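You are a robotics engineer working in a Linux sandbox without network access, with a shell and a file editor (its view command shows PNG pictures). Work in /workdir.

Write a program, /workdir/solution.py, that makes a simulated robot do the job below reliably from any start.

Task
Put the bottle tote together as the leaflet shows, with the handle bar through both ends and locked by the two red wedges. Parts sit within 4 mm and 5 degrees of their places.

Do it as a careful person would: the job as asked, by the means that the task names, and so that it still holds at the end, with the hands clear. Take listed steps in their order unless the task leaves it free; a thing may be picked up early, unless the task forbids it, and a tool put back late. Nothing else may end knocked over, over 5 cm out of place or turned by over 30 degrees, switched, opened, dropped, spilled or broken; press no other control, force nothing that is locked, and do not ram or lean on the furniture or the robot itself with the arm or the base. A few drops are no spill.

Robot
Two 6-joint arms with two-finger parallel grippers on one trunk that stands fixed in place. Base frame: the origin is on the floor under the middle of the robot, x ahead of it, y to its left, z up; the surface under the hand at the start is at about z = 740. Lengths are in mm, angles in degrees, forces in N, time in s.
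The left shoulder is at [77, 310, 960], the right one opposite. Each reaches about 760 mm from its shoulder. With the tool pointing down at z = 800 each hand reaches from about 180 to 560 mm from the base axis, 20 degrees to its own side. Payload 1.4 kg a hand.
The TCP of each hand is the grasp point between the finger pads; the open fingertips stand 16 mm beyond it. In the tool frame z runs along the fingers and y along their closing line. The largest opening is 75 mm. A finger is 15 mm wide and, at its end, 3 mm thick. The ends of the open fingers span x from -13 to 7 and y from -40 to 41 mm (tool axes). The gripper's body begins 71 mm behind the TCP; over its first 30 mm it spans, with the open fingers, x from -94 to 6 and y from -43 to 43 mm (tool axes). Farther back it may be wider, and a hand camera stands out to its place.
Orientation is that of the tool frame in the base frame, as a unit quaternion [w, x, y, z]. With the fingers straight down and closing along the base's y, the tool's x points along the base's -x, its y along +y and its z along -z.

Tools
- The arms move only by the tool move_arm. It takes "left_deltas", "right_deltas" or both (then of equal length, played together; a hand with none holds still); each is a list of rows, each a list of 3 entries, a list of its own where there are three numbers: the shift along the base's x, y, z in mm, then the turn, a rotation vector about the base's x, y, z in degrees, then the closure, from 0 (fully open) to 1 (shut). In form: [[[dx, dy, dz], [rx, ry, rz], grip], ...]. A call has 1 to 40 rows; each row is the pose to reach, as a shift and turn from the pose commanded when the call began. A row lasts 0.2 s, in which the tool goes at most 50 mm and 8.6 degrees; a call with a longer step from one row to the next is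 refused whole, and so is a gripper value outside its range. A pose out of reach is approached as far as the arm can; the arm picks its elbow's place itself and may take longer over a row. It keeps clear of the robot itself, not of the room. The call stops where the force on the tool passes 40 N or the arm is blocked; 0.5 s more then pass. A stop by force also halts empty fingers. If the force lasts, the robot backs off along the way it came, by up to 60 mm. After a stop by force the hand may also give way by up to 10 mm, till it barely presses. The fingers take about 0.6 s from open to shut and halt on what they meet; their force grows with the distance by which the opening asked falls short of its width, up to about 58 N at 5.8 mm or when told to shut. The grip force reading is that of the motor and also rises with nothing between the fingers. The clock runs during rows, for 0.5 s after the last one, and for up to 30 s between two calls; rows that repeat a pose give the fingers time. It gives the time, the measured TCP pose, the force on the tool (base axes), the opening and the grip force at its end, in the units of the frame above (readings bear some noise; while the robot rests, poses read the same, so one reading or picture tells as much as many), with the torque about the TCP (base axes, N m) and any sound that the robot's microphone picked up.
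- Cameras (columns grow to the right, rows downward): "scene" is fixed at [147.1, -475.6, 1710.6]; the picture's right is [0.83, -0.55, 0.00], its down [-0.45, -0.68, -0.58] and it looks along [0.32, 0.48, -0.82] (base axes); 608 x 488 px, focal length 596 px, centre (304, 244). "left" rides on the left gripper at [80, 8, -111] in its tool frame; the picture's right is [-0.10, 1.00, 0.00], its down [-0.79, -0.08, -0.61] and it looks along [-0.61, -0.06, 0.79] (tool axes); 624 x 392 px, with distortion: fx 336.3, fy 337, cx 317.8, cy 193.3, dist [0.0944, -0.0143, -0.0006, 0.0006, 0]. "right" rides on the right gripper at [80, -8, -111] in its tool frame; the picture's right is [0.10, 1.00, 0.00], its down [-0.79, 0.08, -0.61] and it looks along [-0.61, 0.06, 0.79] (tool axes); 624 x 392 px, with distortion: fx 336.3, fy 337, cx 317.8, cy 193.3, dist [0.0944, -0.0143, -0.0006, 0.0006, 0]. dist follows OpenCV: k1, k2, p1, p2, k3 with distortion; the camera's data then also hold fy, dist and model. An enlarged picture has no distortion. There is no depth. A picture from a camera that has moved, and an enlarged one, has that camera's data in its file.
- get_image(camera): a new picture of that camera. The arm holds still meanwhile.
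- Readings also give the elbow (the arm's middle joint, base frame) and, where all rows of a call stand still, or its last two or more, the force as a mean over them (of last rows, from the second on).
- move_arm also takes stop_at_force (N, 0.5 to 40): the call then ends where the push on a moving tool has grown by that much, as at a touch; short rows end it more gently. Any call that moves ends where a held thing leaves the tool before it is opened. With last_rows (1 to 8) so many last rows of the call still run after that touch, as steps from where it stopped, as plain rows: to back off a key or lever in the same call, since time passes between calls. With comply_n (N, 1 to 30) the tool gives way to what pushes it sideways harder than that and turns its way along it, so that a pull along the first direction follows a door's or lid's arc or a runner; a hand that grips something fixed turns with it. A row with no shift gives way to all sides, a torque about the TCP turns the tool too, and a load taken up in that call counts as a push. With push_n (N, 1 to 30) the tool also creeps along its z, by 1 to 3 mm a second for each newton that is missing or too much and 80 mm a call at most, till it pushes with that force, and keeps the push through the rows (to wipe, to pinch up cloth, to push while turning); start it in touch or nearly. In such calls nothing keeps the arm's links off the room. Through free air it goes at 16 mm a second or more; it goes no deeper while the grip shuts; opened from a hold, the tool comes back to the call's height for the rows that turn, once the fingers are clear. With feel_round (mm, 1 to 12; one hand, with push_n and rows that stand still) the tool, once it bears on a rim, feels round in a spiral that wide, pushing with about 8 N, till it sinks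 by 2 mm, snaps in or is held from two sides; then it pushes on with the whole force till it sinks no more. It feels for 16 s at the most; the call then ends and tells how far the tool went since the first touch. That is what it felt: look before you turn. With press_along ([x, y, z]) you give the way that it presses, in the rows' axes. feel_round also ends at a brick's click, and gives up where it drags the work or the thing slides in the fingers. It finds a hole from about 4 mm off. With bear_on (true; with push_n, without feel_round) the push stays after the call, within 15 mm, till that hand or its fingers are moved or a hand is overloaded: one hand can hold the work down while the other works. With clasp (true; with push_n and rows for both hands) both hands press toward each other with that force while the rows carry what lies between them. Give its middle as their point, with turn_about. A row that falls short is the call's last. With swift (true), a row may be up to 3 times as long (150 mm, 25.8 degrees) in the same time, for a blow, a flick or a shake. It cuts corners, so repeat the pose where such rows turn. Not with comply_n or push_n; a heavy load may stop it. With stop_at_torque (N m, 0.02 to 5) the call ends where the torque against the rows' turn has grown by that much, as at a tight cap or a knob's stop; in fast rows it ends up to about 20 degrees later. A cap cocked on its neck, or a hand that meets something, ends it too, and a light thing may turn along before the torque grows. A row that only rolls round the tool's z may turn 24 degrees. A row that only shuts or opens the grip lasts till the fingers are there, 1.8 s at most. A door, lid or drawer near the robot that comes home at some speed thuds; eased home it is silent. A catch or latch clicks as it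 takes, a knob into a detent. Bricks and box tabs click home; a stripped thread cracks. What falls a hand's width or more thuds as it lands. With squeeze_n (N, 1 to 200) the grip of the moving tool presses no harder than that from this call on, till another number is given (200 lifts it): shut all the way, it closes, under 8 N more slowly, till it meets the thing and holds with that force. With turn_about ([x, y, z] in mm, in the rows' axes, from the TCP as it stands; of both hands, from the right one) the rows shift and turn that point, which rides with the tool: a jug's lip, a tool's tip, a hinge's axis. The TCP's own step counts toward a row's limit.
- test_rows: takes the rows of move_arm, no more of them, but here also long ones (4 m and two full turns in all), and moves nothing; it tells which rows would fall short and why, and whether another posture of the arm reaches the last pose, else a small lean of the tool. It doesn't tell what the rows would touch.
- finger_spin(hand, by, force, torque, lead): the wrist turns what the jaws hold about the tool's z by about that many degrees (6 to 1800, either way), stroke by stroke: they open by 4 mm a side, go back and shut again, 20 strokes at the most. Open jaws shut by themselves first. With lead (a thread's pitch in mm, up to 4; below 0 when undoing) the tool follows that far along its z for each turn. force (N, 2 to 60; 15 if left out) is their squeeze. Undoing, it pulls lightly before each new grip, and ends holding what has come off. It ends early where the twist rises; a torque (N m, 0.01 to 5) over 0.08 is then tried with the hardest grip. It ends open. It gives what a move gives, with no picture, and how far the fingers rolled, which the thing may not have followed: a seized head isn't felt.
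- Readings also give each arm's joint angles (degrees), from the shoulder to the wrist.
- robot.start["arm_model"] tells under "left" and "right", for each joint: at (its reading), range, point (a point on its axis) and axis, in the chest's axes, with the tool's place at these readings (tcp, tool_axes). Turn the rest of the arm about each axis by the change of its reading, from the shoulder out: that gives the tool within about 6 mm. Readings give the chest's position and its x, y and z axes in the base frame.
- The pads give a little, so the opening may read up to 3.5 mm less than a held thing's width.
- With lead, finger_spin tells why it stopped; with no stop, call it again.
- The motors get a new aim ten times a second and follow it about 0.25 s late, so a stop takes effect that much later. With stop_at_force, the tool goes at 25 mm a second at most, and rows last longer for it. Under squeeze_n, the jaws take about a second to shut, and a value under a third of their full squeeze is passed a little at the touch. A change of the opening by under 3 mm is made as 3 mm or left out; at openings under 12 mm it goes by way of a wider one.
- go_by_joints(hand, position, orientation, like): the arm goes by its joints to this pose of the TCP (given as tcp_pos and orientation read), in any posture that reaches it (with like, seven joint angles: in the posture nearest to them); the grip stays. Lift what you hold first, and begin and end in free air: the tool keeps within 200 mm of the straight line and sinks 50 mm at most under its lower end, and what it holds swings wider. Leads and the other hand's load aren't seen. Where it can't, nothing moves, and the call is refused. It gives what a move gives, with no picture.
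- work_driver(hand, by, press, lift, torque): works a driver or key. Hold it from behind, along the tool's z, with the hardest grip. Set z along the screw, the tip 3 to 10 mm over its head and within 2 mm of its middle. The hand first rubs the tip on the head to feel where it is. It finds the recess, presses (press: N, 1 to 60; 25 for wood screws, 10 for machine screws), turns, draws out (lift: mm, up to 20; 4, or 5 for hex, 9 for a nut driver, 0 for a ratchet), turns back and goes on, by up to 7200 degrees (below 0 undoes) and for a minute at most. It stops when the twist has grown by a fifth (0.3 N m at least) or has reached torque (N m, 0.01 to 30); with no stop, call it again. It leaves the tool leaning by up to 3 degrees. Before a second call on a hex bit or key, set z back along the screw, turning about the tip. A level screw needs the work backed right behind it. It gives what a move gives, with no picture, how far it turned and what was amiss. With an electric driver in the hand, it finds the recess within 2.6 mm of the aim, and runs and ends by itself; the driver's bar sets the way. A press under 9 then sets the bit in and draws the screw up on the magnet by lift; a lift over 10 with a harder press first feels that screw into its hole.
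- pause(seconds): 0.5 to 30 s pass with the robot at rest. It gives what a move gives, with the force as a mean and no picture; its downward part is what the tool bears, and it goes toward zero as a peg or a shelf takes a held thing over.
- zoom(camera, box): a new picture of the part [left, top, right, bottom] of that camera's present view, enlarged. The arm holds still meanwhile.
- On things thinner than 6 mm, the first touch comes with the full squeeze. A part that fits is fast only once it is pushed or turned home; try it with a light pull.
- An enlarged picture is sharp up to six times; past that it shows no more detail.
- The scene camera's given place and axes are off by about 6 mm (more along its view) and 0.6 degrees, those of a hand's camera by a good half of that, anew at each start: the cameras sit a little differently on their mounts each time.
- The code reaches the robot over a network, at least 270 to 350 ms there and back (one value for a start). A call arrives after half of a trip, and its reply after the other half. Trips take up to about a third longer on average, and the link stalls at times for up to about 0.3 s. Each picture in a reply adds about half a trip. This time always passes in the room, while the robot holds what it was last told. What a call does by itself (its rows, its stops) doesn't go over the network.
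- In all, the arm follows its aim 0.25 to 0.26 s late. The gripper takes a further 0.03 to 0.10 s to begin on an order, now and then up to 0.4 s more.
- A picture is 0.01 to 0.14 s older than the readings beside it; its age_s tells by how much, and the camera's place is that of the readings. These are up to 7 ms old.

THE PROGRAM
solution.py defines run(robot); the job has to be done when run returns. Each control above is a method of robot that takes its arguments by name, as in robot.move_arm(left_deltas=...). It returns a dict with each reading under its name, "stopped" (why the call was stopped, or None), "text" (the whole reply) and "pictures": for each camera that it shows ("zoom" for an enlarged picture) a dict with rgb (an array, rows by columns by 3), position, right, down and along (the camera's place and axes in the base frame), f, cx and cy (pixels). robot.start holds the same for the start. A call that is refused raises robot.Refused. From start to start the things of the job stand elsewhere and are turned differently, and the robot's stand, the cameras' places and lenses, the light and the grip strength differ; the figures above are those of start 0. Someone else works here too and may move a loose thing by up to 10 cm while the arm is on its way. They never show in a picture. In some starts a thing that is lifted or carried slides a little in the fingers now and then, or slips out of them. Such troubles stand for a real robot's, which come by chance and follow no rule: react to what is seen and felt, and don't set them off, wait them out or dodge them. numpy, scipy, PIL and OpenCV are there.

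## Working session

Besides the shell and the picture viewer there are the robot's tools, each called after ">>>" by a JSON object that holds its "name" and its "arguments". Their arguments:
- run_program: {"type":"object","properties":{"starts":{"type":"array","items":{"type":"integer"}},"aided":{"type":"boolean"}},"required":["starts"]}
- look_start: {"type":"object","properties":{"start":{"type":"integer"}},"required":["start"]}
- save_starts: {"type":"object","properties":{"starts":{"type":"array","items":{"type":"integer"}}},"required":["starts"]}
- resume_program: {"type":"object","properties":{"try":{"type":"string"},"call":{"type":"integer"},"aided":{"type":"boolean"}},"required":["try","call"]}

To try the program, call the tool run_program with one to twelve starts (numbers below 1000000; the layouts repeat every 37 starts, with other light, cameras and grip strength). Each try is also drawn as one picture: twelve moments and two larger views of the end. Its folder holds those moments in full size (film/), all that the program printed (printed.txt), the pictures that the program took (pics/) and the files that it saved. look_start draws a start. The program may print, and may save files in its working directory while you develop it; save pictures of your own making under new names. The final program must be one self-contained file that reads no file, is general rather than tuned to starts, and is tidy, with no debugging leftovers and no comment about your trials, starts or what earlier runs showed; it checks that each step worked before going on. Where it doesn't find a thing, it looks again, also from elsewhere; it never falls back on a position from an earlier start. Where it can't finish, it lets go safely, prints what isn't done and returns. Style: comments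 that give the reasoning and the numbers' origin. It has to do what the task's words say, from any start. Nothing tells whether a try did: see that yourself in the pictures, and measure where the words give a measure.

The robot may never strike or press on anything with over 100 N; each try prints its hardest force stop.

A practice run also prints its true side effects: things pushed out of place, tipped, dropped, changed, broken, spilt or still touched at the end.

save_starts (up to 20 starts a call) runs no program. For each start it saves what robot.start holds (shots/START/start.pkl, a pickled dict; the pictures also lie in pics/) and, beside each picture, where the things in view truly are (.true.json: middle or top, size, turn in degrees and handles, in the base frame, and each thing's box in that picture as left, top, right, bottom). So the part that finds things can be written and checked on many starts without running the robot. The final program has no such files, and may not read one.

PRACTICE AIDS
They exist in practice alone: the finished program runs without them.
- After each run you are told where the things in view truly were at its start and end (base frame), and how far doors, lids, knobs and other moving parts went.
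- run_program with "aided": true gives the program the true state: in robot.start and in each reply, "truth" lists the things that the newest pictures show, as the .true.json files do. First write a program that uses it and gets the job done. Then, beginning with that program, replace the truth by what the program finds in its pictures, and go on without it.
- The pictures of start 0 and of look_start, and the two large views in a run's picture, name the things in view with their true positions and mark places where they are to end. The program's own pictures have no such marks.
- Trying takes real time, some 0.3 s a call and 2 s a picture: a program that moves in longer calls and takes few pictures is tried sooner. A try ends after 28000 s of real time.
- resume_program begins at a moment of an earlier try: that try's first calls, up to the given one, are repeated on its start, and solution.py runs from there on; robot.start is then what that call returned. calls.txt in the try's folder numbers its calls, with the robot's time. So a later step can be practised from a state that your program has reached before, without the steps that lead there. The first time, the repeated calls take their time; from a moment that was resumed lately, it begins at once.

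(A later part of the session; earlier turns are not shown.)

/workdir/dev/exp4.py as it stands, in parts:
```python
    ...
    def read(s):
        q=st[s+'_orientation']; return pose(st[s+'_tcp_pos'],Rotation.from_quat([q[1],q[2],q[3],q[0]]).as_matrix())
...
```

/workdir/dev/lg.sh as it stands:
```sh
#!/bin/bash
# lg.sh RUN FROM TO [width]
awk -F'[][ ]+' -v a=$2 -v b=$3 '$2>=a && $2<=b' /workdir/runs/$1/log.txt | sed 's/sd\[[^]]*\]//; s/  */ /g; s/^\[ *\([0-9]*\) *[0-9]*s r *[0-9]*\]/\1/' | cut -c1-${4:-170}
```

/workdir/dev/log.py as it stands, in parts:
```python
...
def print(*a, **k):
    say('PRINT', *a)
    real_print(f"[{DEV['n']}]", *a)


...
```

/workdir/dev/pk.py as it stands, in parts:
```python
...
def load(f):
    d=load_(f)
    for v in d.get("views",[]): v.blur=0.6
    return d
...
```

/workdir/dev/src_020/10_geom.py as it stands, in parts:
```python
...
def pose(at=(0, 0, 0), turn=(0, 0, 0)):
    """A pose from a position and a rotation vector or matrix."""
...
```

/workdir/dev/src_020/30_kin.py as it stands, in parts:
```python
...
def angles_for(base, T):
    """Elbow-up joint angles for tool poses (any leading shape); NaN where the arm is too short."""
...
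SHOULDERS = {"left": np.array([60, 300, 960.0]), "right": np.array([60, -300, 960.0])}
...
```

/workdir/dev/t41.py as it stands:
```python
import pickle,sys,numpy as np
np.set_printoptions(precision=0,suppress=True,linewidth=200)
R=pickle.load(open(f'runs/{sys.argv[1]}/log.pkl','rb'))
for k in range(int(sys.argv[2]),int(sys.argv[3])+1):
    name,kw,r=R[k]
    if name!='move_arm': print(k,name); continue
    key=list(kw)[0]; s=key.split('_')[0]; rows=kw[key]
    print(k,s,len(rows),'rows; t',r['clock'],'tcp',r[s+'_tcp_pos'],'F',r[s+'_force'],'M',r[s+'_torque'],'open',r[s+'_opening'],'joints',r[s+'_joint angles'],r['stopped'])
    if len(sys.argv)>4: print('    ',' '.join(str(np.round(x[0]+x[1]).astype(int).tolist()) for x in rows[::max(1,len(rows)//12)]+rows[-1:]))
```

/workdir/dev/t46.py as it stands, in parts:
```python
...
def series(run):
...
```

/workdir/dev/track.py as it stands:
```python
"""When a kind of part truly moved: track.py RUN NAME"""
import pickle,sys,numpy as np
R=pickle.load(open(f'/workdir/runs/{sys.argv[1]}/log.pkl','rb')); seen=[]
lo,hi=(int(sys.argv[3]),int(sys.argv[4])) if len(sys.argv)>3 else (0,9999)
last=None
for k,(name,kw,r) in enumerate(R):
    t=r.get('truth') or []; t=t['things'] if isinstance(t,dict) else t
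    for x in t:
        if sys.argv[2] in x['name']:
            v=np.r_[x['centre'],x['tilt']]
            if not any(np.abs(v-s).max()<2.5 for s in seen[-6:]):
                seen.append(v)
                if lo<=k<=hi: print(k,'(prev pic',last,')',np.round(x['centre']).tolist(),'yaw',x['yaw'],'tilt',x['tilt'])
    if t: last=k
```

```bash
cd /workdir; export OMP_NUM_THREADS=1; dev/lg.sh 020_start51 196 222 170; python3 dev/track.py 020_start51 "short divider" 190 222;  python3 dev/t46.py 020_start51 203 212 | cut -c1-110; echo; dev/lg.sh 020_start54 138 160 170; python3 dev/t46.py 020_start54 140 150 | cut -c1-110
```

```text
200 gripped 9.3 of 10.0 lag [ 0. -0.1 -0.1 0.1 0. 0. ]
203 look r:114/0.97 s:251/0.90 | rail 2 62/0.97 w0.95 [ -23.9 -282.7 25.3] yaw -89.6 up [0.3 2.9] ERR [ 0.1 -0.7 -0.7] yaw 0.4 truetilt 3
207 PRINT the rail 2 has slid in the fingers
207 rail TAKE right rail 1 cost 6.0 act 0.0 at [120. 0. 19.] z [-0.77, -0.0, -0.64] x [ 0.6 0. -0.8] open 32 back 45.0
209 PRINT the right arm didn't get where it was sent
209 rail TAKE right rail 2 cost 5.9 act 0.0 at [120. 0. 36.] z [-0.77, -0.0, -0.64] x [-0.6 0. 0.8] open 32 back 60.0
212 look r:100/0.76 s:276/0.93 | rail 2 72/0.97 w0.96 [ -25.5 -280.2 19.9] yaw -89.7 up [ 0.2 -0. ] ERR [-0.5 -0.2 -0.1] yaw 0.3 truetilt 0
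216 gripped 9.0 of 10.0 lag [ 0.1 -0.1 -0.2 0.1 -0. -0. ]
219 look r:138/0.95 s:256/0.89 | rail 2 71/0.95 w0.75 [ -25.7 -278.8 55.4] yaw -89.4 up [ 0.2 -0.3] ERR [ 0.3 0.2 -0.6] yaw -0.4 truetilt 0
219 lifted rail 2 bottom 34.8
219 rail PUT right rail 2 cost 5.9 act 0.0 at [121. -0. 36.] z [-0.76, 0.0, -0.65] x [-0.6 0. 0.8] open 26 back 60.0
221 watcher [-203.8 1.4 217.6]
204 right 4 [-1.4 -1.7  1.  -0.4  0.5  0.4] [-20.1, 43.3, 0.0, 91.1, 51.3, 72.5, 67.1] None ["right joints all
205 right 2 [ 0.6 -2.1  2.5 -0.3 -0.3 -0. ] [-20.1, 43.4, 0.0, 91.0, 51.4, 72.5, 67.1] None ["right joints all
206 right 2 [ 0.1 -2.   2.5 -0.2 -0.2 -0. ] [-20.1, 43.4, 0.0, 91.0, 51.5, 72.5, 67.1] None ["right joints all
207 right 9 [-1.4  2.3 -2.2  0.4  0.3  0.2] [-22.8, 39.9, 0.0, 83.0, 64.1, 72.9, 64.0] None ["right joints all
208 right 37 [16.2 -7.4 -0.5 -2.1 -4.4  0.1] [-24.6, 75.6, 0.0, 30.1, 81.5, 43.0, -110.8] None ["right joints 
209 right 9 [-1.5  0.3 -3.1  0.4  0.3 -0.1] [-24.3, 68.8, 0.0, 40.8, 81.3, 48.6, -77.8] None ["right joints al
210 right 27 [-0.9  0.8 -2.3  0.2  0.3  0.2] [-32.9, 67.6, 0.0, 59.4, 84.7, 51.7, 43.3] None ["right joints al

143 look r:215/0.87 l:174/0.90 s:232/0.88 | long divider 96/0.94 w0.91 [ 0.3 0.1 47.9] yaw -90.0 up [-0.3 -0. ] ERR [ 0.3 0.1 -0.1] yaw 0.0 truetilt 0
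143 short divider TAKE left short divider cost 1.9 act 0.0 at [-28. 0. 58.] z [0.64, 0.0, -0.77] x [-0.8 0. -0.6] open 30 back 60.0
145 PRINT the right arm didn't get where it was sent
145 short divider TAKE left short divider cost 1.8 act 0.0 at [28. 0. 59.] z [0.5, 0.0, -0.87] x [-0.9 0. -0.5] open 30 back 60.0
147 PRINT the right arm didn't get where it was sent
147 short divider TAKE left short divider cost 2.3 act 0.0 at [33. 0. 69.] z [0.87, 0.0, -0.5] x [-0.5 0. -0.9] open 30 back 75.0
152 look l:175/0.97 s:186/0.97 | short divider 68/0.99 w0.97 [-24.6 189.6 33.9] yaw 0.0 up [-0.1 0.4] ERR [ 0.4 -0.4 -0.1] yaw 0.0 truetilt 0
157 gripped 7.2 of 8.0 lag [-0. -0.1 0.1 0. 0.1 -0.1]
160 look l:64/0.94 s:234/0.92 | short divider 77/0.96 w0.94 [-25.6 190. 68.6] yaw -0.1 up [-0.1 -0.2] ERR [ 0.4 -1. -0.4] yaw -0.1 truetilt 0
160 lifted short divider bottom 34.5
160 short divider PUT left short divider cost 2.4 act 0.0 at [33. 1. 67.] z [0.87, -0.0, -0.5] x [-0.5 -0. -0.9] open 24 back 75.0
144 right 36 [ 0.4  0.1 -1.  -0.1  0.1  0.4] [-65.1, 1.7, 0.0, 88.4, 82.1, 87.3, -3.2] None ["right joints all
145 right 8 [ 0.1  0.8  1.5  0.2 -0.1 -0.5] [-48.6, 10.6, 0.0, 76.8, 79.6, 88.2, -15.1] None ["right joints al
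146 right 8 [ 0.7  1.  -1.2  0.2 -0.   0.4] [-65.0, 1.6, 0.0, 88.5, 82.0, 87.6, -3.1] None ["right joints allo
147 right 8 [-0.1 -1.5  1.  -0.1 -0.2 -0.2] [-52.1, 12.5, 0.0, 74.1, 82.3, 85.9, -16.7] None ["right joints al
148 right 8 [ 0.9  0.7 -0.5  0.   0.1  0.3] [-62.0, -0.7, 0.0, 91.0, 80.0, 90.4, 0.3] None ["right joints allo
149 left 23 [-0.1 -1.2  2.9 -0.2 -0.3  0.3] [25.6, 4.1, 0.0, 151.5, -34.1, 111.7, 12.1] None ["left joints all
```

```bash
cd /workdir; export OMP_NUM_THREADS=1; dev/lg.sh 020_start54 112 143 170 | grep -v look; python3 dev/t46.py 020_start54 128 146 | cut -c1-110; echo; python3 dev/t47.py 020_start51 207 210; python3 dev/t41.py 020_start51 207 210; cat dev/t46.py
```

```text
112 lifted long divider bottom 36.2
112 long divider PUT right long divider cost 3.2 act 0.0 at [43. -0. 79.] z [0.01, 0.0, -1.0] x [ 1. -0. 0.] open 24 back 45.0
114 watcher [-343.5 125. 218.5]
119 left 83.5 astray 3.0 mates [ 0.4 93.1 103.5] [-0. -0.] [ -0.1 -94.4 103.6] [ 0.4 -0.2]
120 advance [33.5] -> left 34.0 astray 1.4
123 left 32.7 astray 1.6 mates [ 0.2 93.2 103.6] [-0.1 0. ] [ -0.1 -94.4 103.6] [0. 0.1]
124 advance [13] -> left 13.7 astray 1.4
127 left 12.3 astray 2.5 mates [ 0.3 93.2 103.6] [-0.1 0. ] [ 0. -94.6 103.6] [0.1 0.1]
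128 advance [11] -> left 12.7 astray 1.6
129 advance [10 2] -> left 0.4 astray 0.8
132 left -0.0 astray 0.7 mates [ 0.3 93.3 103.6] [-0.1 0. ] [ -0.1 -94.5 103.6] [0.1 0.1]
133 advance [-3] -> left -0.9 astray 1.0
136 left 0.0 astray 0.6 mates [ 0.3 93.3 103.6] [-0.1 -0. ] [ -0.2 -94.3 103.4] [ 0. -0.]
143 short divider TAKE left short divider cost 1.9 act 0.0 at [-28. 0. 58.] z [0.64, 0.0, -0.77] x [-0.8 0. -0.6] open 30 back 60.0
128 right 2 [-2.3  1.5  0.1  0.2  0.3  0.1] [37.6, 57.8, 0.0, 45.0, 72.1, 90.6, -53.1] None ["right joints all
129 right 9 [-0.5  1.3  0.1 -0.1 -0.2  0. ] [37.5, 59.0, 0.0, 45.5, 70.6, 90.6, -53.2] None ["right joints all
133 right 3 [-0.6  1.3  3.9 -0.  -0.2  0.1] [37.5, 59.1, 0.0, 45.5, 70.6, 90.6, -53.1] None ["right joints all
137 right 2 [ 0.7  1.3  5.   0.1 -0.4 -0. ] [37.5, 59.3, 0.0, 45.1, 70.8, 90.6, -53.1] None ["right joints all
138 right 2 [ 0.3  0.5  1.3 -0.1 -0.2  0. ] [37.5, 59.2, 0.0, 46.0, 70.1, 90.6, -53.2] None ["right joints all
139 right 7 [ 7.8  6.6  0.6  1.7 -2.5  0. ] [37.4, 59.9, 0.0, 34.6, 78.2, 90.6, -53.2] None ["right joints all
144 right 36 [ 0.4  0.1 -1.  -0.1  0.1  0.4] [-65.1, 1.7, 0.0, 88.4, 82.1, 87.3, -3.2] None ["right joints all
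145 right 8 [ 0.1  0.8  1.5  0.2 -0.1 -0.5] [-48.6, 10.6, 0.0, 76.8, 79.6, 88.2, -15.1] None ["right joints al
146 right 8 [ 0.7  1.  -1.2  0.2 -0.   0.4] [-65.0, 1.6, 0.0, 88.5, 82.0, 87.6, -3.1] None ["right joints allo

207 right aim [-23.   39.6  -7.2  64.1  16.9  64. ] read-aim [ 0.2  0.2  0.4 -0.1  0.2 -0.1]
208 right aim [ -24.7   75.8  -60.1   86.2   47.1 -110.7] read-aim [ 0.  -0.3  0.3 -4.8 -0.1 -0.2]
209 right aim [-24.1  68.5 -49.5  81.4  41.1 -77.7] read-aim [-0.1  0.2  0.4 -0.1  0.2 -0.1]
210 right aim [-33.   67.3 -30.5  84.7  38.3  43.4] read-aim [ 0.1  0.4 -0.1  0.1 -0.1 -0.2]
207 right 9 rows; t 532.1 tcp [445.0, -368.1, 862.8] F [-0.5, -0.3, -0.2] M [0.01, 0.01, -0.02] open 31.9 joints [-22.8, 39.9, 0.0, 83.0, 64.1, 72.9, 64.0] None
208 right 37 rows; t 544.9 tcp [568.2, -429.9, 799.5] F [-2.0, 0.2, -0.4] M [-0.06, -0.14, 0.01] open 31.9 joints [-24.6, 75.6, 0.0, 30.1, 81.5, 43.0, -110.8] None
209 right 9 rows; t 547.6 tcp [515.6, -420.4, 808.6] F [-0.2, 0.0, 0.0] M [-0.02, -0.01, -0.01] open 31.9 joints [-24.3, 68.8, 0.0, 40.8, 81.3, 48.6, -77.8] None
210 right 27 rows; t 562.2 tcp [439.9, -395.2, 819.4] F [0.0, -0.8, -1.0] M [0.02, -0.02, 0.04] open 31.9 joints [-32.9, 67.6, 0.0, 59.4, 84.7, 51.7, 43.3] None
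"""The summed commands against the readings."""
import pickle,sys,glob,numpy as np
exec(''.join(open(f).read() for f in sorted(glob.glob('src/1[0]*.py'))))
np.set_printoptions(precision=1,suppress=True,linewidth=200)
def series(run):
    R=pickle.load(open(f'{run}/log.pkl','rb'))
    def rd(r,s):
        w,x,y,z=r[s+'_orientation']; return pose(r[s+'_tcp_pos'],Rotation.from_quat([x,y,z,w]).as_matrix())
    aim={s:rd(R[0][2],s) for s in('left','right')}
    for k,(name,kw,r) in enumerate(R):
        if name!='move_arm': continue
        s=list(kw)[0].split('_')[0]; row=kw[s+'_deltas'][-1]
        aim[s]=moved(aim[s],np.r_[row[0],row[1]]); off=step_between(aim[s],rd(r,s))
        yield k,s,off,r,kw[s+'_deltas']
        if r['stopped'] or 'out of reach' in r['text']: aim[s]=rd(r,s)
if __name__=='__main__':
  if len(sys.argv)>2:
    for k,s,off,r,rows in series('runs/'+sys.argv[1]):
        if int(sys.argv[2])<=k<=int(sys.argv[3]): print(k,s,len(rows),off,r[s+'_joint angles'],r['stopped'],[l for l in r['text'].split('\n') if not l.startswith(('clock','left_','right_','chest','truth'))][:2])
  else:
    for d in sorted(glob.glob(sys.argv[1])):
        try: S=list(series(d))
        except Exception: continue
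        bad=[(k,s[0],round(np.linalg.norm(o[:3])),round(np.linalg.norm(o[3:]),1)) for k,s,o,r,_ in S if np.linalg.norm(o[3:])>4 or np.linalg.norm(o[:3])>22]
        if bad: print(d[5:],len(bad),str(bad[:5]).replace('np.float64',''))
```

```bash
cd /workdir; export OMP_NUM_THREADS=1; python3 dev/t47.py 020_start54 136 140; python3 dev/t41.py 020_start54 136 140; cat src/30_kin.py; cat dev/t47.py; python3 - <<'E'
import pickle
R=pickle.load(open('runs/020_start51/log.pkl','rb')); print(R[208][2]['text'][:900])
E
```

```text
137 right aim [ 37.4  59.4 -44.1  70.2  -0.4 -53.1] read-aim [ 0.1 -0.1 -1.   0.7 -0.2  0.1]
138 right aim [ 37.4  59.4 -44.1  70.2  -0.4 -53.1] read-aim [ 0.1  0.  -0.3  0.2 -0.2  0. ]
139 right aim [ 37.3  61.5 -58.3  82.6  -0.5 -53.2] read-aim [ 0.1 -1.5  2.8 -4.3 -0.1  0.1]
136 zoom
137 right 2 rows; t 368.5 tcp [473.7, -28.9, 850.9] F [-0.4, 0.9, 2.1] M [0.05, 0.05, 0.02] open 7.2 joints [37.5, 59.3, 0.0, 45.1, 70.8, 90.6, -53.1] None
138 right 2 rows; t 370.0 tcp [473.3, -29.7, 847.2] F [0.5, 0.1, 0.5] M [-0.02, -0.03, 0.0] open 24.1 joints [37.5, 59.2, 0.0, 46.0, 70.1, 90.6, -53.2] None
139 right 7 rows; t 372.2 tcp [480.9, -24.4, 891.4] F [-2.4, -1.9, -2.0] M [0.08, -0.07, -0.02] open 24.1 joints [37.4, 59.9, 0.0, 34.6, 78.2, 90.6, -53.2] None
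140 zoom
# ---------------------------------------------------------------------------
# The arm: a turning base, three parallel pitch joints, a wrist yaw and a roll.
# Link lengths and ranges are those of robot.start["arm_model"]; the angles are
# counted so that one set of formulas serves both arms.
# ---------------------------------------------------------------------------

UPPER_ARM, FOREARM, WRIST_LINK = np.array([0, 0, 264.0]), np.array([245.0, 0, 60]), np.array([74.0, 0, 0])
TOOL_ON_WRIST = pose((166.3, 0, -44), (0, 90, 0))
# The elbow's limit is set 14 degrees short of the straight arm, which leaves 4 mm of reach for corrections.
LIMITS = np.array([(-148, 148), (-88, 118), (-62, 85), (-88, 88), (-88, 88), (-118, 118)], float)
JOINT_AXES = np.array([Z, Y, Y, Y, Z, X])
LINKS = np.array([(0, 0, 0), (20, 0, 0), UPPER_ARM, FOREARM, WRIST_LINK, (0, 0, 0)])


def chain(base, angles):
    """Poses of the six joints and of the tool."""
    turns = Rotation.from_rotvec(JOINT_AXES * np.reshape(angles, (6, 1)), degrees=True).as_matrix()
    poses = [pose(base)]
    for link, turn in zip(LINKS, turns):
        poses.append(poses[-1] @ pose(link, turn))
    return poses[1:] + [poses[-1] @ TOOL_ON_WRIST]


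def angles_for(base, T):
    """Elbow-up joint angles for tool poses (any leading shape); NaN where the arm is too short."""
    wrist = T @ inv(TOOL_ON_WRIST)
    x, y, z = np.moveaxis(wrist[..., :3, 3] - base, -1, 0)
    swing = np.arctan2(y, x)
    c, s = np.cos(swing)[..., None], np.sin(swing)[..., None]
    out, side = c * wrist[..., 0, :3] + s * wrist[..., 1, :3], c * wrist[..., 1, :3] - s * wrist[..., 0, :3]
    pitch = np.arctan2(-wrist[..., 2, 0], out[..., 0])
    pitch = np.where(pitch < -np.pi / 2, pitch + 2 * np.pi, pitch)
    r, h = np.hypot(x, y) - LINKS[1, 0] - WRIST_LINK[0] * np.cos(pitch), z + WRIST_LINK[0] * np.sin(pitch)
    a, b = UPPER_ARM[2], np.linalg.norm(FOREARM)
    with np.errstate(invalid="ignore"):
        bend = np.arccos((r * r + h * h - a * a - b * b) / (2 * a * b))
    shoulder = np.arctan2(r, h) - np.arctan2(b * np.sin(bend), a + b * np.cos(bend))
    elbow = bend - np.arctan2(FOREARM[0], FOREARM[2])
    return np.degrees(np.stack([swing, shoulder, elbow, pitch - shoulder - elbow,
                                np.arcsin(np.clip(side[..., 0], -1, 1)), np.arctan2(-side[..., 2], side[..., 1])], -1))


def leeway(angles):
    """Degrees to the nearest joint limit; very negative out of reach."""
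    return np.nan_to_num(np.minimum(angles - LIMITS[:, 0], LIMITS[:, 1] - angles), nan=-99).min(-1)


def finger(side):
    """A finger with its inner face at y = 0, from its sections (z, back edge, thickness)."""
    sections = [box((back, 6.5), (0, side * thick), (z,))
                for z, back, thick in ((16, -4.5, 3), (-12, -28, 6.5), (-46, -63, 19), (-53, -94, 22), (-62, -94, 22))]
    return Solid([np.vstack(pair) for pair in zip(sections, sections[1:])], "robot", outlined=False)


# The robot's shape, measured in enlarged pictures: the fingers closely, the rest a little too large.
FINGERS = [finger(1), finger(-1)]
PALM = Solid([box((-95, 8), (-43, 43), (-86, -62)), box((-95, -15), (-29, 29), (-112, -86)),
              box((-73, -15), (-29, 29), (-192, -112)), box((-15, 72), (-12, 12), (-128, -114)),
              box((70, 105), (-22, 22), (-137, -101))], "robot", outlined=False)
LIMBS = [Solid([piece], "robot", outlined=False) for piece in (
    box((-35, 35), (-42, 42), (130, 300)),
    np.vstack([box((-38, 38), (-45, 45), (-35, 92)), box((210, 278), (-40, 40), (28, 92))]),
    np.vstack([box((-32, 32), (-40, 40), (-32, 32)), box((42, 106), (-32, 32), (-32, 82))]))]
TRUNK = Solid([box((-90, 155), (-445, 445), (600, 900)), box((-95, -20), (-35, 35), (900, 1380)),
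               box((-95, 90), (-70, 70), (1380, 1700))]
              + both(box((15, 115), (255, 345), (900, 1000)), flip=(1, -1, 1)), "robot", outlined=False)
SHOULDERS = {"left": np.array([60, 300, 960.0]), "right": np.array([60, -300, 960.0])}
WIDE_OPEN = 75.0


def hand_at(T, opening):
    return [(solid, shifted(T, side * T[:3, 1] * opening / 2)) for solid, side in zip(FINGERS, (1, -1))] + [(PALM, T)]


import pickle,sys,glob,numpy as np
sys.path.insert(0,'dev')
exec(''.join(open(f).read() for f in sorted(glob.glob('src/[13][0]*.py'))))
from t46 import series
def rd(r,s):
    w,x,y,z=r[s+'_orientation']; return pose(r[s+'_tcp_pos'],Rotation.from_quat([x,y,z,w]).as_matrix())
if len(sys.argv)>2:
  for k,s,off,r,rows in series('runs/'+sys.argv[1]):
    if int(sys.argv[2])<=k<=int(sys.argv[3]):
        T=rd(r,s); aim=inv(moved(np.eye(4),off*0))@T
        aim=pose(T[:3,3]-off[:3],Rotation.from_rotvec(-off[3:],degrees=True).as_matrix()@T[:3,:3])
        print(k,s,'aim',angles_for(SHOULDERS[s],aim),'read-aim',angles_for(SHOULDERS[s],T)-angles_for(SHOULDERS[s],aim))
else:
  out=[]
  for d in sorted(glob.glob(sys.argv[1])):
    try: S=list(series(d))
    except Exception: continue
    for k,s,off,r,rows in S:
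        T=rd(r,s); aim=pose(T[:3,3]-off[:3],Rotation.from_rotvec(-off[3:],degrees=True).as_matrix()@T[:3,:3])
        a=angles_for(SHOULDERS[s],aim)
        if not a[2]>-54 and d!='runs/019_start39': out.append((a[2],d[5:],k,off,angles_for(SHOULDERS[s],T)[2],'reach' in r['text']))
  out.sort(key=lambda x:np.nan_to_num(x[0],nan=-99))
  print(len(out))
  for o in out[:14]+out[14::max(1,len(out)//14)]: print('%.1f'%o[0],*o[1:4],'%.1f'%o[4],o[5])
clock: 544.9
left_tcp_pos: [183.6, 531.9, 1041.4]
left_orientation: [0.077, -0.512, 0.854, 0.047]
left_force: [0.3, 0.6, -0.8]
left_mean force: [0.23, 0.02, 0.16]
left_torque: [-0.02, 0.04, 0.01]
left_opening: 24.4
left_grasp_force: 0.0
left_joint angles: [-61.9, -0.3, 0.0, 89.9, 80.1, 90.0, 0.0]
left_elbow: [69.0, 316.2, 1224.2]
right_tcp_pos: [568.2, -429.9, 799.5]
right_orientation: [0.347, -0.607, 0.685, 0.204]
right_force: [-2.0, 0.2, -0.4]
right_mean force: [-2.03, 1.46, -0.09]
right_torque: [-0.06, -0.14, 0.01]
right_opening: 31.9
right_grasp_force: 0.0
right_joint angles: [-24.6, 75.6, 0.0, 30.1, 81.5, 43.0, -110.8]
right_elbow: [311.1, -415.0, 1026.0]
right joints allow a turn about the tool's z of: [0.0, 0.0]
chest position: [0.0, -0.2, 960.0]
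chest axes: [[1.0, 0.0, 0.0], [0.0, 1.0, 0.0], [0.0, 0.0, 1.0]]
```

```bash
cd /workdir; export OMP_NUM_THREADS=1; cat > dev/t51.py <<'E'
"""Moves that end with a high pitch aim: how far the joints stay behind."""
import pickle,sys,glob,numpy as np
sys.path.insert(0,'dev')
exec(''.join(open(f).read() for f in sorted(glob.glob('src/[13][0]*.py'))))
from t46 import series
def rd(r,s):
    w,x,y,z=r[s+'_orientation']; return pose(r[s+'_tcp_pos'],Rotation.from_quat([x,y,z,w]).as_matrix())
out=[]
for d in sorted(glob.glob(sys.argv[1])):
    if d=='runs/019_start39': continue
    try: S=list(series(d))
    except Exception: continue
    for k,s,off,r,rows in S:
        T=rd(r,s); aim=pose(T[:3,3]-off[:3],Rotation.from_rotvec(-off[3:],degrees=True).as_matrix()@T[:3,:3])
        a=angles_for(SHOULDERS[s],aim); b=angles_for(SHOULDERS[s],T)
        empty=abs(r[s+'_opening']-75*(1-rows[-1][2]))<3
        z='[0.0, 0.0]' in r['text']
        if empty and (np.abs(a-b)[3:].max()>2.5 or z): print(d[5:],k,s[0],a,b-a,r[s+'_force'],'ZERO'*z,r['stopped'])
        out.append((a[3],a[2],(b-a)[3],empty))
o=np.array(out)
for lo in range(70,92,3):
    m=(o[:,0]>=lo)&(o[:,0]<lo+3)&(o[:,3]>0)
    if m.any(): print(lo,m.sum(),np.percentile(o[m,2],[0,10,50,100]))
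E
python3 dev/t51.py 'runs/0[12][0789]_*' | cut -c1-170 | tail -60
```

```text
017_start10 370 r [ 26.4  48.5 -45.8  88.4  -0.8 113.9] [-0.1 -0.6  1.2 -0.8 -0.3 -0. ] [-0.3, -0.4, 1.1] ZERO None
017_start10 371 r [ 26.4  48.2 -45.   88.   -0.8 114. ] [-0.2 -0.5  1.3 -0.9 -0.2 -0.2] [0.8, -0.4, 1.3] ZERO None
017_start4 111 r [  0.5  45.4 -24.8  72.2  -0.8 -85.1] [-0.2  1.1  1.7 -2.6  0.1 -0.1] [2.5, 0.2, -0.6]  stopped in row 4 (right hand): the held thing left the tool; the 
017_start6 373 l [-55.8  37.7 -24.9  21.4  50.1 -25.4] [ 45.1 -29.6  58.5 -54.5 -45.3  -0. ] [0.1, 1.0, -1.3]  stopped in row 11 (left hand): the held thing left the tool
017_start9 309 r [ 45.4  23.4  44.6 -57.5  56.9 -26.7] [-3.9 -0.5 -6.9  4.9 -0.5 27.9] [1.4, 1.3, -0.2]  stopped in row 14 (right hand): the held thing left the tool; the
018_start1 325 r [-10.3  -2.4  61.8   6.6  68.4  90.4] [-0.5 -1.7  1.4 -3.1 -1.   3. ] [-0.1, -0.6, -0.3]  None
018_start1 344 r [ 68.6  27.2  -8.9  62.6 -52.3 -84.2] [-0.3  1.  -3.3  3.5  0.5  1.6] [0.3, 0.5, 0.3]  None
018_start1 513 r [ -29.1  -23.9   31.2   61.7   59.3 -101.4] [-0.2  1.8 -2.8  3.3 -0.3 -1.6] [0.1, -0.3, -0.2]  None
018_start1 552 r [ 54.2   0.6  62.  -49.6 -14.1 -93.5] [ 0.1 -2.3 -1.5  5.  -0.4  0.8] [0.1, -1.1, 0.0]  None
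018_start10 349 r [ 21.2  42.  -42.3  86.6   8.1 108.3] [ 0.2  0.1 -0.6  0.4 -0.1  0.3] [0.2, -0.3, 1.2] ZERO None
018_start11 157 l [-44.5  29.5  -4.4  33.2  28.2 -40.6] [ 12.2 -17.4  18.3 -40.1  22.5  10.5] [-0.8, 1.2, -1.1]  stopped in row 12 (left hand): the held thing left the to
018_start11 187 l [-25.6  -9.   26.6  15.8 -46.2 -25.3] [-1.5  1.7  0.5 -2.6  1.6 -1.4] [1.3, -9.0, -2.8]  None
018_start11 292 r [ -8.2  60.  -33.8  55.5  30.3 -88.3] [-0.1  1.7 -3.9  2.7  0.3 -0.8] [-0.9, 0.1, -0.2]  None
018_start17 134 r [ 37.5  62.8 -60.6  83.6  -0.4 -53.3] [ 0.1 -1.3  2.4 -6.8 -0.1  0.1] [-2.8, -1.3, -0.9]  None
018_start17 242 r [ 40.3  29.7  -8.9  43.3  21.2 -46.2] [-6.  -8.1  7.2 13.   5.9 -6.2] [2.2, 1.2, 0.4]  stopped in row 22 (right hand): the held thing left the tool; the
018_start17 372 r [ 21.1  38.5 -39.1  87.3  -1.4 110.7] [-0.1 -0.8  1.  -4.8 -0.1 -0.1] [-1.4, -0.7, -1.8] ZERO None
018_start4 355 r [ 14.   42.4 -37.3  87.8   9.2 108.4] [ 0.1 -0.5  1.  -0.7  0.1  0.4] [-0.9, 0.1, -0.1] ZERO None
019_start37 256 r [ 39.   32.1 -12.   47.8  21.5 -44. ] [-23.5  -8.5  21.3  25.8  15.4 -25.2] [-1.0, -0.2, 0.3]  stopped in row 11 (right hand): the held thing left the t
019_start37 412 r [ 15.5  37.8 -37.5  87.5   6.1 108.5] [ 0.1  0.3 -0.6  0.4  0.  -0.1] [-0.7, -0.4, -1.3] ZERO None
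019_start38 513 l [  -0.4   25.7   29.4   44.1  -59.5 -105.1] [-24.9  -3.5 -11.9  10.4  45.4  84.8] [-0.1, -1.3, 1.2]  stopped in row 6 (left hand): the held thing left t
019_start38 577 l [ 5.4 23.3 38.8 17.7 -3.1 46.8] [-0.4 -1.  -1.4 -4.1  0.1  0.2] [1.7, -1.9, 3.8]  None
019_start40 158 r [ 29.9 -13.6  22.8  40.3  26.1 -35.1] [-1.9  3.   8.8 -6.7 -8.3 83.3] [1.1, 0.3, -0.4]  stopped in row 4 (right hand): the held thing left the tool; the
019_start41 370 r [-17.   42.9 -31.2  84.8   9.8  77.3] [-1.1  6.4 -1.5 -7.3 -3.1 -2.8] [-0.1, 0.5, 0.6]  stopped in row 9 (right hand): the held thing left the tool; the
019_start43 471 l [ -1.1  42.3   5.3  34.4 -81.4 -97.8] [ 0.  -0.6  0.9 -2.5 -0.3 -2.2] [-0.3, 0.3, -0.1]  None
019_start46 215 l [-11.7  48.7  -3.5  29.  -20.8 -11.3] [ 0.7 -0.6 -1.3 -2.5 -0.3  0. ] [2.1, 1.8, 1.6]  None
020_start51 208 r [ -24.7   75.8  -60.1   86.2   47.1 -110.7] [ 0.  -0.3  0.3 -4.8 -0.1 -0.2] [-2.0, 0.2, -0.4] ZERO None
020_start54 139 r [ 37.3  61.5 -58.3  82.6  -0.5 -53.2] [ 0.1 -1.5  2.8 -4.3 -0.1  0.1] [-2.4, -1.9, -2.0]  None
70 177 [-2.6 -0.5 -0.   2. ]
73 199 [-1.3 -0.5 -0.1  1.3]
76 104 [-0.9 -0.4  0.   0.8]
79 916 [-2.2 -0.5 -0.1  2.1]
82 89 [-7.3 -0.6 -0.1  1.9]
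85 43 [-4.8 -1.4 -0.4  0.7]
88 3 [-0.8 -0.7 -0.2 -0.1]
```

```bash
cd /workdir; export OMP_NUM_THREADS=1; for x in "42 78 92" "41 300 312" "50 76 86" "50 190 200" "50 336 347" "39 146 157" "49 398 409"; do set -- $x; echo "== $1"; dev/lg.sh 020_start$1 $2 $3 175 | grep -v -e watcher -e gripped; done
```

```text
== 42
85 look l:31/0.91 s:155/0.79 | near end 67/0.94 w0.77 [-25.1 320.5 103.6] yaw 0.0 up [2.2 0.3] ERR [-0.1 -0.5 0.6] yaw 0.0 truetilt 2
89 PRINT the near end has slid in the fingers
89 end TAKE left near end cost 2.0 act 0.0 at [-19. 0. 129.] z [0.94, 0.0, -0.34] x [-0.3 0. -0.9] open 34 back 60.0
== 41
303 look r:61/0.94 s:53/0.90 | bar 67/0.91 w0.31 [ 158.8 -282.8 60.3] yaw -85.8 up [-24.5 -8.7] ERR [-1.2 -1.8 0.3] yaw 1.2 truetilt 29
304 lifted bar bottom 36.1
304 handle bar PUT right bar cost 8.0 act 2.0 at [114. -0. 22.] z [-0.02, 0.04, -1.0] x [-1. 0. 0.] open 36 back 45.0
310 look r:48/0.96 l:206/0.80 s:226/0.88 | bar 107/0.89 w0.57 [ 2.7 -249.7 133.7] yaw -90.9 up [-6. 15.1] ERR [-0.3 -0.7 0.7] yaw 0.1 truetilt 16
311 PRINT the bar has slid in the fingers
311 handle bar PASS left bar cost 6.0 act 0.0 at [-115. 0. 13.] z [0.17, 0.0, -0.98] x [ 1. -0. 0.2] open 36 back 60.0
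== 50
81 look l:15/0.88 s:118/0.91 | far end 63/0.86 w0.48 [-22.4 253. 94.9] yaw 0.4 up [1.6 0.4] ERR [ 1.6 -2. -1.1] yaw 0.4 truetilt 2
85 PRINT the far end has slid in the fingers
85 end TAKE left far end cost 2.0 act 0.0 at [ 4. 0. 182.] z [0.77, 0.0, -0.64] x [-0.6 0. -0.8] open 34 back 60.0
== 50
195 look l:166/0.90 s:182/0.88 | short divider 57/0.97 w0.86 [-30.2 190.3 44.6] yaw -0.5 up [0.2 0.9] ERR [-0.2 -0.7 -0.4] yaw -0.5 truetilt 0
199 PRINT the short divider has slid in the fingers
199 short divider TAKE left short divider cost 1.8 act 0.0 at [29. 0. 48.] z [0.34, 0.0, -0.94] x [-0.9 0. -0.3] open 30 back 60.0
== 50
339 look r:162/0.95 | rail 1 37/0.95 w0.94 [ -76.1 -353.1 56. ] yaw -89.8 up [-0.2 1.2] ERR [ -0.1 -38.1 0. ] yaw 0.2 truetilt 0
339 lifted rail 1 bottom 33.5
339 rail PUT right rail 1 cost 4.0 act 1.0 at [-14. 0. 42.] z [-0.36, 0.0, -0.93] x [ 0.9 -0. -0.4] open 26 back 60.0
345 look r:113/0.86 l:301/0.77 s:313/0.88 | rail 1 127/0.94 w0.46 [-68.9 36.2 128.5] yaw -90.3 up [-3.2 2.5] ERR [0.1 0.2 0.5] yaw -0.3 truetilt 4
346 PRINT the rail 1 has slid in the fingers
346 rail PUT right rail 1 cost 2.2 act 0.0 at [24. 1. 45.] z [-0.39, -0.01, -0.92] x [ 0.9 -0. -0.4] open 26 back 75.0
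== 39
149 look l:167/0.91 s:134/0.81 | short divider 47/0.82 w0.39 [-64.6 194.7 70.2] yaw 0.6 up [ 1.2 -7.7] ERR [-39.6 4.7 0.2] yaw 0.6 truetilt 0
149 lifted short divider bottom 34.8
149 short divider PUT left short divider cost 5.3 act 0.0 at [67. -4. 48.] z [0.35, -0.14, -0.93] x [-0.9 -0. -0.4] open 24 back 60.0
155 look l:84/0.95 r:362/0.91 s:129/0.91 | short divider 71/0.95 w0.86 [ 39.5 -5.3 140.1] yaw -0.5 up [-1.7 8.4] ERR [-0.5 -0.3 0.1] yaw -0.5 truetilt 9
156 PRINT the short divider has slid in the fingers
156 short divider PUT left short divider cost 2.2 act 0.0 at [27. -0. 47.] z [0.33, -0.0, -0.94] x [-0.9 0. -0.3] open 24 back 60.0
== 49
398 look r:128/0.83 l:259/0.96 s:66/0.97 | bar 77/0.89 w0.34 [ -0.6 3.9 170.6] yaw -90.9 up [-1.5 0.3] ERR [ 1.4 2.9 -1.4] yaw 0.1 truetilt 1
398 left 1.4 astray 1.7 mates [ -1.4 -91.5 103.6] [-0.6 1.8] [ 0.5 97.6 103.5] [0.2 2. ]
399 advance [4.3] -> left 3.4 astray 1.5
402 look r:122/0.81 l:256/0.96 s:68/0.97 | bar 74/0.93 w0.37 [ -0.1 -6.8 170.6] yaw -91.0 up [-2. 0.4] ERR [ 0.9 -6.8 -1.4] yaw 0.0 truetilt 2
402 left 11.2 astray 1.9 mates [ -1.2 -91.9 103.5] [-0.3 1.4] [ 0.6 97. 103.5] [0.2 1.6]
403 advance [0 0] -> left 2.3 astray 2.5
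406 look r:136/0.82 l:251/0.95 s:58/0.97 | bar 74/0.94 w0.44 [ -0.2 16.4 170.8] yaw -90.9 up [-1.9 -0. ] ERR [ 0.8 9.4 -1.2] yaw 0.1 truetilt 1
408 advance [245] -> left 243.8 astray 4.2
408 PRINT the bar has slid in the fingers
408 handle bar PUT right bar cost 9.7 act 0.0 at [126. -1. 22.] z [-0.08, -0.01, -1.0] x [-1. 0. 0.1] open 37 back 30.0
```

```bash
cd /workdir; export OMP_NUM_THREADS=1; dev/lg.sh 020_start52 303 362 175 | grep -v -e watcher -e gripped; python3 dev/track.py 020_start52 "handle bar" 300 360; echo == 39; dev/lg.sh 020_start39 238 262 175 | grep -v -e watcher
```

```text
304 look r:54/0.98 s:182/0.93 | bar 87/0.92 w0.56 [ 165.6 -280.8 22.2] yaw -90.1 up [0. 0.3] ERR [ 0.6 -0.8 -0.8] yaw -0.1 truetilt 0
312 look r:55/0.92 s:134/0.92 | bar 68/0.89 w0.69 [ 158.7 -275.9 73. ] yaw -82.6 up [-24.7 -18.2] ERR [ 1.7 -2.9 -2. ] yaw -0.6 truetilt 34
316 PRINT the bar has slid in the fingers
316 handle bar TAKE right bar cost 2.2 act 0.0 at [ 7. 0. 19.] z [-0.77, -0.0, -0.64] x [ 0.6 0. -0.8] open 42 back 60.0
320 look r:182/0.79 s:138/0.85 | bar 73/0.63 w0.29 [ 157.1 -268.4 26.2] yaw -81.2 up [-28.8 -4.4] ERR [-0.9 -0.4 3.2] yaw -0.2 truetilt 0
320 PRINT the bar has moved
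320 handle bar TAKE right bar cost 3.4 act 0.0 at [35. 0. 16.] z [-0.5, -0.0, -0.87] x [ 0.9 0. -0.5] open 31 back 60.0
324 look r:156/0.82 s:165/0.84 | bar 67/0.56 w0.19 [ 158. -287.2 32.8] yaw -81.7 up [-28.5 -2.9] ERR [ -0. -19.2 9.8] yaw -0.7 truetilt 0
324 PRINT the bar isn't where it was
326 look r:54/0.79
328 spot bar True 2 [ 155.8 -264.2 27.9] yaw -81.2 up [-28.8 -4.1] ERR [-2.2 3.8 4.9] yaw -0.2 truetilt 0
328 handle bar TAKE right bar cost 3.3 act 0.0 at [53. 0. 17.] z [-0.34, -0.0, -0.94] x [ 0.9 0. -0.3] open 42 back 60.0
332 look r:138/0.72 s:180/0.88 | bar 78/0.56 w0.25 [ 153.9 -260.4 32.6] yaw -81.0 up [-28.1 -4.9] ERR [-4.1 7.6 9.6] yaw -0.0 truetilt 0
332 PRINT the bar isn't where it was
334 look r:60/0.82
336 spot bar True 2 [ 155.5 -263.7 28.8] yaw -81.3 up [-28.9 -3.9] ERR [-2.5 4.3 5.8] yaw -0.3 truetilt 0
336 handle bar TAKE right bar cost 7.8 act 0.0 at [130. 0. 17.] z [-0.34, -0.0, -0.94] x [ 0.9 0. -0.3] open 42 back 60.0
340 look r:89/0.45 s:198/0.91 | bar 68/0.58 w0.16 [ 153.5 -258.2 33. ] yaw -81.3 up [-28.6 -3.8] ERR [-4.5 9.8 10. ] yaw -0.3 truetilt 0
340 PRINT the bar isn't where it was
342 look r:58/0.78
344 spot bar True 2 [ 154.6 -254.4 27.3] yaw -81.2 up [-29. -4.5] ERR [-3.4 13.6 4.3] yaw -0.2 truetilt 0
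344 handle bar TAKE right bar cost 6.9 act 0.0 at [126. 0. 22.] z [-0.34, -0.0, -0.94] x [ 0.9 0. -0.3] open 42 back 60.0
348 look r:104/0.51 s:207/0.90 | bar 72/0.56 w0.14 [ 153. -259.3 35.1] yaw -81.3 up [-28.5 -4.1] ERR [-5. 8.7 12.1] yaw -0.3 truetilt 0
348 PRINT the bar isn't where it was
350 look r:60/0.75
352 spot bar True 2 [ 157.5 -267.6 21.2] yaw -80.9 up [-24.5 -4.7] ERR [-0.5 0.4 -1.8] yaw 0.1 truetilt 0
352 handle bar TAKE right bar cost 3.3 act 0.0 at [34. 0. 24.] z [-0.34, -0.0, -0.94] x [ 0.9 0. -0.3] open 42 back 60.0
356 look r:169/0.82 s:167/0.88 | bar 74/0.62 w0.31 [ 158.2 -271.5 19.2] yaw -81.4 up [-23.3 -3.1] ERR [ 0.2 -3.5 -3.8] yaw -0.4 truetilt 0
309 (prev pic 308 ) [633.0, -275.0, 808.0] yaw -82.0 tilt 34
310 (prev pic 309 ) [632.0, -273.0, 830.0] yaw -82.0 tilt 34
313 (prev pic 312 ) [633.0, -273.0, 818.0] yaw -82.0 tilt 33
315 (prev pic 314 ) [633.0, -268.0, 778.0] yaw -81.0 tilt 0
== 39
241 look r:132/0.84 s:93/0.84 | rail 1 56/0.97 w0.90 [-136.1 -346.2 0.3] yaw 114.5 up [-51.2 -24. ] ERR [-0.1 -0.2 0.3] yaw -0.5 truetilt 98
249 PRINT the fingers shut to 0 mm on a width of 40 mm
249 rail TAKE right rail 1 cost 4.2 act 0.0 at [-61. -12. 20.] z [0.0, 1.0, 0.0] x [ 1. -0. 0.] open 62 back 60.0
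252 look r:50/0.56 s:100/0.64 | rail 1 0/0.00 w0.02 [-136.6 -346.9 0.3] yaw 114.3 up [-51.2 -23.8] ERR [ 71.4 -20.9 10.3] yaw 5.3 truetilt 90
252 PRINT the rail 1 isn't where it was
254 look r:123/0.83
257 look l:103/0.83
258 spot rail 1 True 3 [-208.4 -326.2 -8.1] yaw -70.6 up [-53.9 -19. ] ERR [-0.4 -0.2 1.9] yaw 0.4 truetilt 90
258 rail TAKE right rail 1 cost 5.8 act 0.0 NOTCH at [94. 13. 9.] z [0.0, -1.0, 0.0] x [0. 0. 1.] open 0 back 60.0
262 look r:77/0.69 s:94/0.81 | rail 1 115/0.98 w0.94 [-207.8 -325.8 -9.1] yaw -70.6 up [-54. -19.1] ERR [0.2 0.2 0.9] yaw 0.4 truetilt 90
```

```bash
cd /workdir; export OMP_NUM_THREADS=1; ls runs/020_start52/L3[0-6]*.jpg; cat dev/mont.py; cat dev/log.py
```

```text
runs/020_start52/L300.jpg
runs/020_start52/L304.jpg
runs/020_start52/L312.jpg
runs/020_start52/L320.jpg
runs/020_start52/L324.jpg
runs/020_start52/L326.jpg
runs/020_start52/L332.jpg
runs/020_start52/L334.jpg
runs/020_start52/L340.jpg
runs/020_start52/L342.jpg
runs/020_start52/L348.jpg
runs/020_start52/L350.jpg
runs/020_start52/L356.jpg
runs/020_start52/L364.jpg
import sys,glob
from PIL import Image,ImageDraw
def mont(files,out,cols=3,scale=1.0):
    ims=[Image.open(f).convert('RGB') if isinstance(f,str) else Image.fromarray(f) for f in files]
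    w=int(max(i.width for i in ims)*scale);h=int(max(i.height for i in ims)*scale)
    M=Image.new('RGB',(w*cols,h*((len(ims)+cols-1)//cols)))
    for k,im in enumerate(ims):
        if scale!=1: im=im.resize((int(im.width*scale),int(im.height*scale)),Image.LANCZOS)
        if isinstance(files[k],str): ImageDraw.Draw(im).text((3,3),files[k].split('/')[-1],fill=(255,255,0))
        M.paste(im,(w*(k%cols),h*(k//cols)))
    M.save(out)
if __name__=='__main__':
    mont(sys.argv[4:],sys.argv[1],int(sys.argv[2]),float(sys.argv[3]))


# ======================= development logging =======================
import pickle, time, traceback, os
np.set_printoptions(precision=1, suppress=True, linewidth=200)
DEV = dict(n=0, clock=0, truth=[], replies=[], looks=0, draw=True, t0=time.time(), assembly=None)
import builtins
real_print = builtins.print
DEV['file'] = None
TRUE_NAMES = {END: "tote end", LONG: "long divider", SHORT: "short divider", RAIL: "side rail", BAR: "handle bar", WEDGE: "tusk wedge"}


def say(*a):
    real_print(f"[{DEV['n']:3d} {DEV['clock']:5.0f}s r{time.time() - DEV['t0']:5.0f}]", *a, flush=True, file=DEV['file'])


def print(*a, **k):
    say('PRINT', *a)
    real_print(f"[{DEV['n']}]", *a)


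class Recorder:
    def __init__(self, robot):
        self.robot, self.start, self.Refused = robot, robot.start, robot.Refused
        self.note("start", {}, robot.start)

    def note(self, name, kw, r):
        DEV['clock'] = r.get('clock', DEV['clock'])
        if r.get('truth'):
            DEV['truth'] = r['truth']
        slim = dict(r)
        slim['pictures'] = {k: dict(p, rgb=cv2.imencode('.png', p['rgb'])[1] if name == 'start' else None) for k, p in (r.get('pictures') or {}).items()}
        DEV['replies'].append((name, kw, slim))

    def __getattr__(self, name):
        def call(**kw):
            r = getattr(self.robot, name)(**kw)
            DEV['n'] += 1
            if len(DEV['replies']) > LIMIT:
                raise RuntimeError('call limit')
            self.note(name, kw, r)
            if r.get('stopped') or 'out of reach' in r['text'] or r.get('sound') or 'sound' in r['text']:
                say('  !!', r.get('stopped'), r['text'][:400].replace('\n', ' | '))
            return r
        return call


def overlay(fit, view):
    im = np.clip(255 * (view.rgb / 255) ** .7, 0, 255).astype(np.uint8)
    for m, t in zip(fit.marks, fit.trust):
        if m.view is view:
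            for p, s, w in zip(m.pixel, m.span, t):
                a, b = (view.raw(p - s * .35) - .5) * 16, (view.raw(p + s * .35) - .5) * 16
                cv2.line(im, tuple(int(v) for v in a), tuple(int(v) for v in b), (0, 255, 0) if w > .3 else (0, 80, 255), 1, cv2.LINE_AA, 4)
    return im


def save_fit(fit, name):
    if DEV['draw'] and fit.views:
        ims = [overlay(fit, v) for v in fit.views]
        ims = [cv2.resize(i, (int(i.shape[1] * 392 / i.shape[0]), 392)) if i.shape[0] != 392 else i for i in ims]
        cols = min(len(ims), 3)
        M = np.zeros((392 * ((len(ims) + cols - 1) // cols), 624 * cols, 3), np.uint8)
        for k, i in enumerate(ims):
            M[392 * (k // cols):392 * (k // cols + 1), 624 * (k % cols):624 * (k % cols) + min(i.shape[1], 624)] = i[:, :624]
        cv2.imwrite(name, M[..., ::-1], [cv2.IMWRITE_JPEG_QUALITY, 85])


def truth_of(part, a):
    things = DEV['truth']['things'] if isinstance(DEV['truth'], dict) else DEV['truth']
    if not things or part.solid not in TRUE_NAMES:
        return ''
    origin = inv(a.trunk.T)[:3, 3]
    origin = np.r_[min((475, 525), key=lambda v: abs(v - origin[0])), np.round(origin[1] / 50) * 50, 755]
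    cands = [t for t in things if t['name'] == TRUE_NAMES[part.solid]]
    if not cands:
        return ''
    t = min(cands, key=lambda t: np.linalg.norm(np.array(t['centre']) - origin - part.centre))
    yaw = np.degrees(np.arctan2(part.T[1, 0], part.T[0, 0]))
    return f"ERR {part.centre - (np.array(t['centre']) - origin)} yaw {(yaw - t['yaw'] + 90) % 180 - 90:.1f} truetilt {t['tilt']}"


def brief(T, c):
    return f"{c} yaw {np.degrees(np.arctan2(T[1, 0], T[0, 0])):.1f} up {np.degrees(T[:2, 2])}"


def wrap(cls, name, before=None, after=None):
    orig = getattr(cls, name)

    def f(self, *a, **k):
        if before:
            before(self, *a, **k)
        r = orig(self, *a, **k)
        if after:
            after(self, r, *a, **k)
        return r
    setattr(cls, name, f)


def after_look(self, fit, arms, around=None, part=None, spread=None, thorough=False):
    save_fit(fit, f"L{DEV['n']:03d}.jpg")
    text = ' '.join(f"{c.name[0]}:{fit.support(camera=c)[0]}/{fit.support(camera=c)[1]:.2f}" for c in dict.fromkeys(v.camera for v in fit.views))
    if part:
        n, share = fit.support([part])
        text += f" | {part.name} {n}/{share:.2f} w{fit.weakest(part)[1]:.2f} {brief(part.T, part.centre)} sd{np.sqrt(np.diag(fit.doubt_of(part))).round(2).tolist()} {truth_of(part, self)}"
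    say('   look', text)


def after_plan(self, p, job, parts, holder=None):
    if not p:
        return
    g = p[0] if len(p) == 1 else p[1]
    a = g.action
    say(job.name, 'TAKE' if not holder else 'PUT' if len(p) == 1 else 'PASS', g.arm.side, a and a.part.name, 'cost %.1f act %.1f' % (g.cost, a.cost if a else 0), 'NOTCH' * g.inside,
        'at', g.grasp[:3, 3].round(), 'z', g.grasp[:3, 2].round(2).tolist(), 'x', g.grasp[:3, 0].round(1), 'open', round(g.opening), 'back', g.back)


def after_survey(self, r):
    say('stand', inv(self.trunk.T)[:3, 3], 'floor', brief(self.floor.T, self.floor.T[:3, 3]))
    for arm in self.arms:
        say(arm.side, 'errors', arm.errors, 'tint', arm.camera.tint.round(2).tolist())
    for part in self.parts:
        say('  ', part.name, brief(part.T, part.centre), truth_of(part, self))


def after_measure(self, r, *a, **k):
    say(f"     left {self.left:.1f} astray {self.astray:.1f} mates", *(f"{m.centre} {np.degrees(m.T[:2, 2])}" for m in self.mates or [self.assembly.floor]))


wrap(Bench, 'look', after=after_look)
wrap(Bench, 'survey', after=after_survey)
wrap(Bench, 'spot', after=lambda self, r, part, views, *a: say('spot', part.name, r, len(views), brief(part.T, part.centre), truth_of(part, self)))
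wrap(Bench, 'post_watcher', after=lambda self, r, *a, **k: say('   watcher', r and r[0].camera.T[:3, 3]))
wrap(Assembly, 'plan', after=after_plan)
wrap(Assembly, "take_up", after=lambda self, r, g: say("   lifted", g.action.part.name, "bottom %.1f" % bottom(g.action.part.solid, g.action.part.T)))
wrap(Assembly, 'go_to', before=lambda self, g: g.width or say('DRAG', g.arm.side, g.action.part.name, g.action.path[-1][:3, 3] - g.action.path[0][:3, 3], 'z', (g.action.path[0] @ g.grasp)[:3, 2].round(2).tolist(), 'cost %.1f' % g.cost))
wrap(Assembly, 'shut', after=lambda self, r, grip, *a: say('   gripped', round(grip.arm.opening, 1), 'of', round(grip.width, 1), 'lag', grip.arm.lag))
wrap(Insertion, 'measure', after=after_measure)
wrap(Insertion, 'advance', after=lambda self, r, *to, **k: say(f'     advance {np.round(to, 1)} -> left {self.left:.1f} astray {self.astray:.1f}'))
wrap(Insertion, 'circle', after=lambda self, r, g: say(f'     advance circle -> left {self.left:.1f} astray {self.astray:.1f}'))
wrap(Bench, 'follow', after=lambda self, r, part, *a: r and say('   FOLLOWED', part.name, brief(part.T, part.centre), truth_of(part, self)))
wrap(Arm, 'distrust', after=lambda self, r, f: f and say('   distrust', self.side, f))
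wrap(Assembly, '__init__', after=lambda self, r, *a: DEV.update(assembly=self))


def snapshot(a, *args):
    name = lambda p: p and p.name
    side = lambda f: f and f.side
    pickle.dump(dict(n=DEV['n'], start=DEV['start'], trunk=a.trunk.T, pivot=a.trunk.pivot, scene=a.scene.local, tint=a.scene.tint, floor=a.floor.T,
                     parts={p.name: (p.local, side(p.parent)) for p in a.parts}, lost=[p.name for p in a.parts if p.lost], jobs=[name(j.part) for j in a.jobs],
                     arms=[({k: v for k, v in vars(arm).items() if isinstance(v, (np.ndarray, float, int, bool, np.bool_))}, arm.camera.tint, name(arm.load)) for arm in a.arms]),
                open(f"state_{DEV['n']:03d}.pkl", 'wb'))


def restore(a, state):
    named = {p.name: p for p in a.parts}
    a.trunk.pivot, a.scene.local, a.scene.tint, a.floor.T = state['pivot'], state['scene'], state['tint'], state['floor']
    for arm, (fields, tint, load) in zip(a.arms, state['arms']):
        vars(arm).update({k: v for k, v in fields.items() if k in vars(arm)}, lag=np.zeros(6))
        arm.camera.tint, arm.load = tint, named.get(load)
    a.stand_at(state['trunk'])
    for name, (local, side) in state['parts'].items():
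        named[name].local, named[name].parent = local, next((arm for arm in a.arms if arm.side == side), None)
    for n in named:
        named[n].lost = n in state['lost']
    for job, n in zip(a.jobs, state['jobs']):
        job.part = named.get(n)


wrap(Assembly, 'plan', before=snapshot)
real_run = run
RESUME = None
LIMIT = 900


def run(robot):
    DEV['file'] = open('log.txt', 'w')
    try:
        recorder = Recorder(robot)
        DEV['start'] = DEV['replies'][0][2]
        if RESUME:
            state = pickle.load(open(RESUME, 'rb'))
            DEV['start'], DEV['n'] = state['start'], state['n']
            recorder.start = dict(state['start'], pictures={k: dict(p, rgb=cv2.imdecode(p['rgb'], 1)) for k, p in state['start']['pictures'].items()})
            Bench.survey = lambda self: restore(self, state)
        real_run(recorder)
    except Exception:
        say(traceback.format_exc())
        real_print(DEV['n'], traceback.format_exc()[-300:])
    finally:
        pickle.dump(DEV['replies'], open('log.pkl', 'wb'))
    say('END')
```

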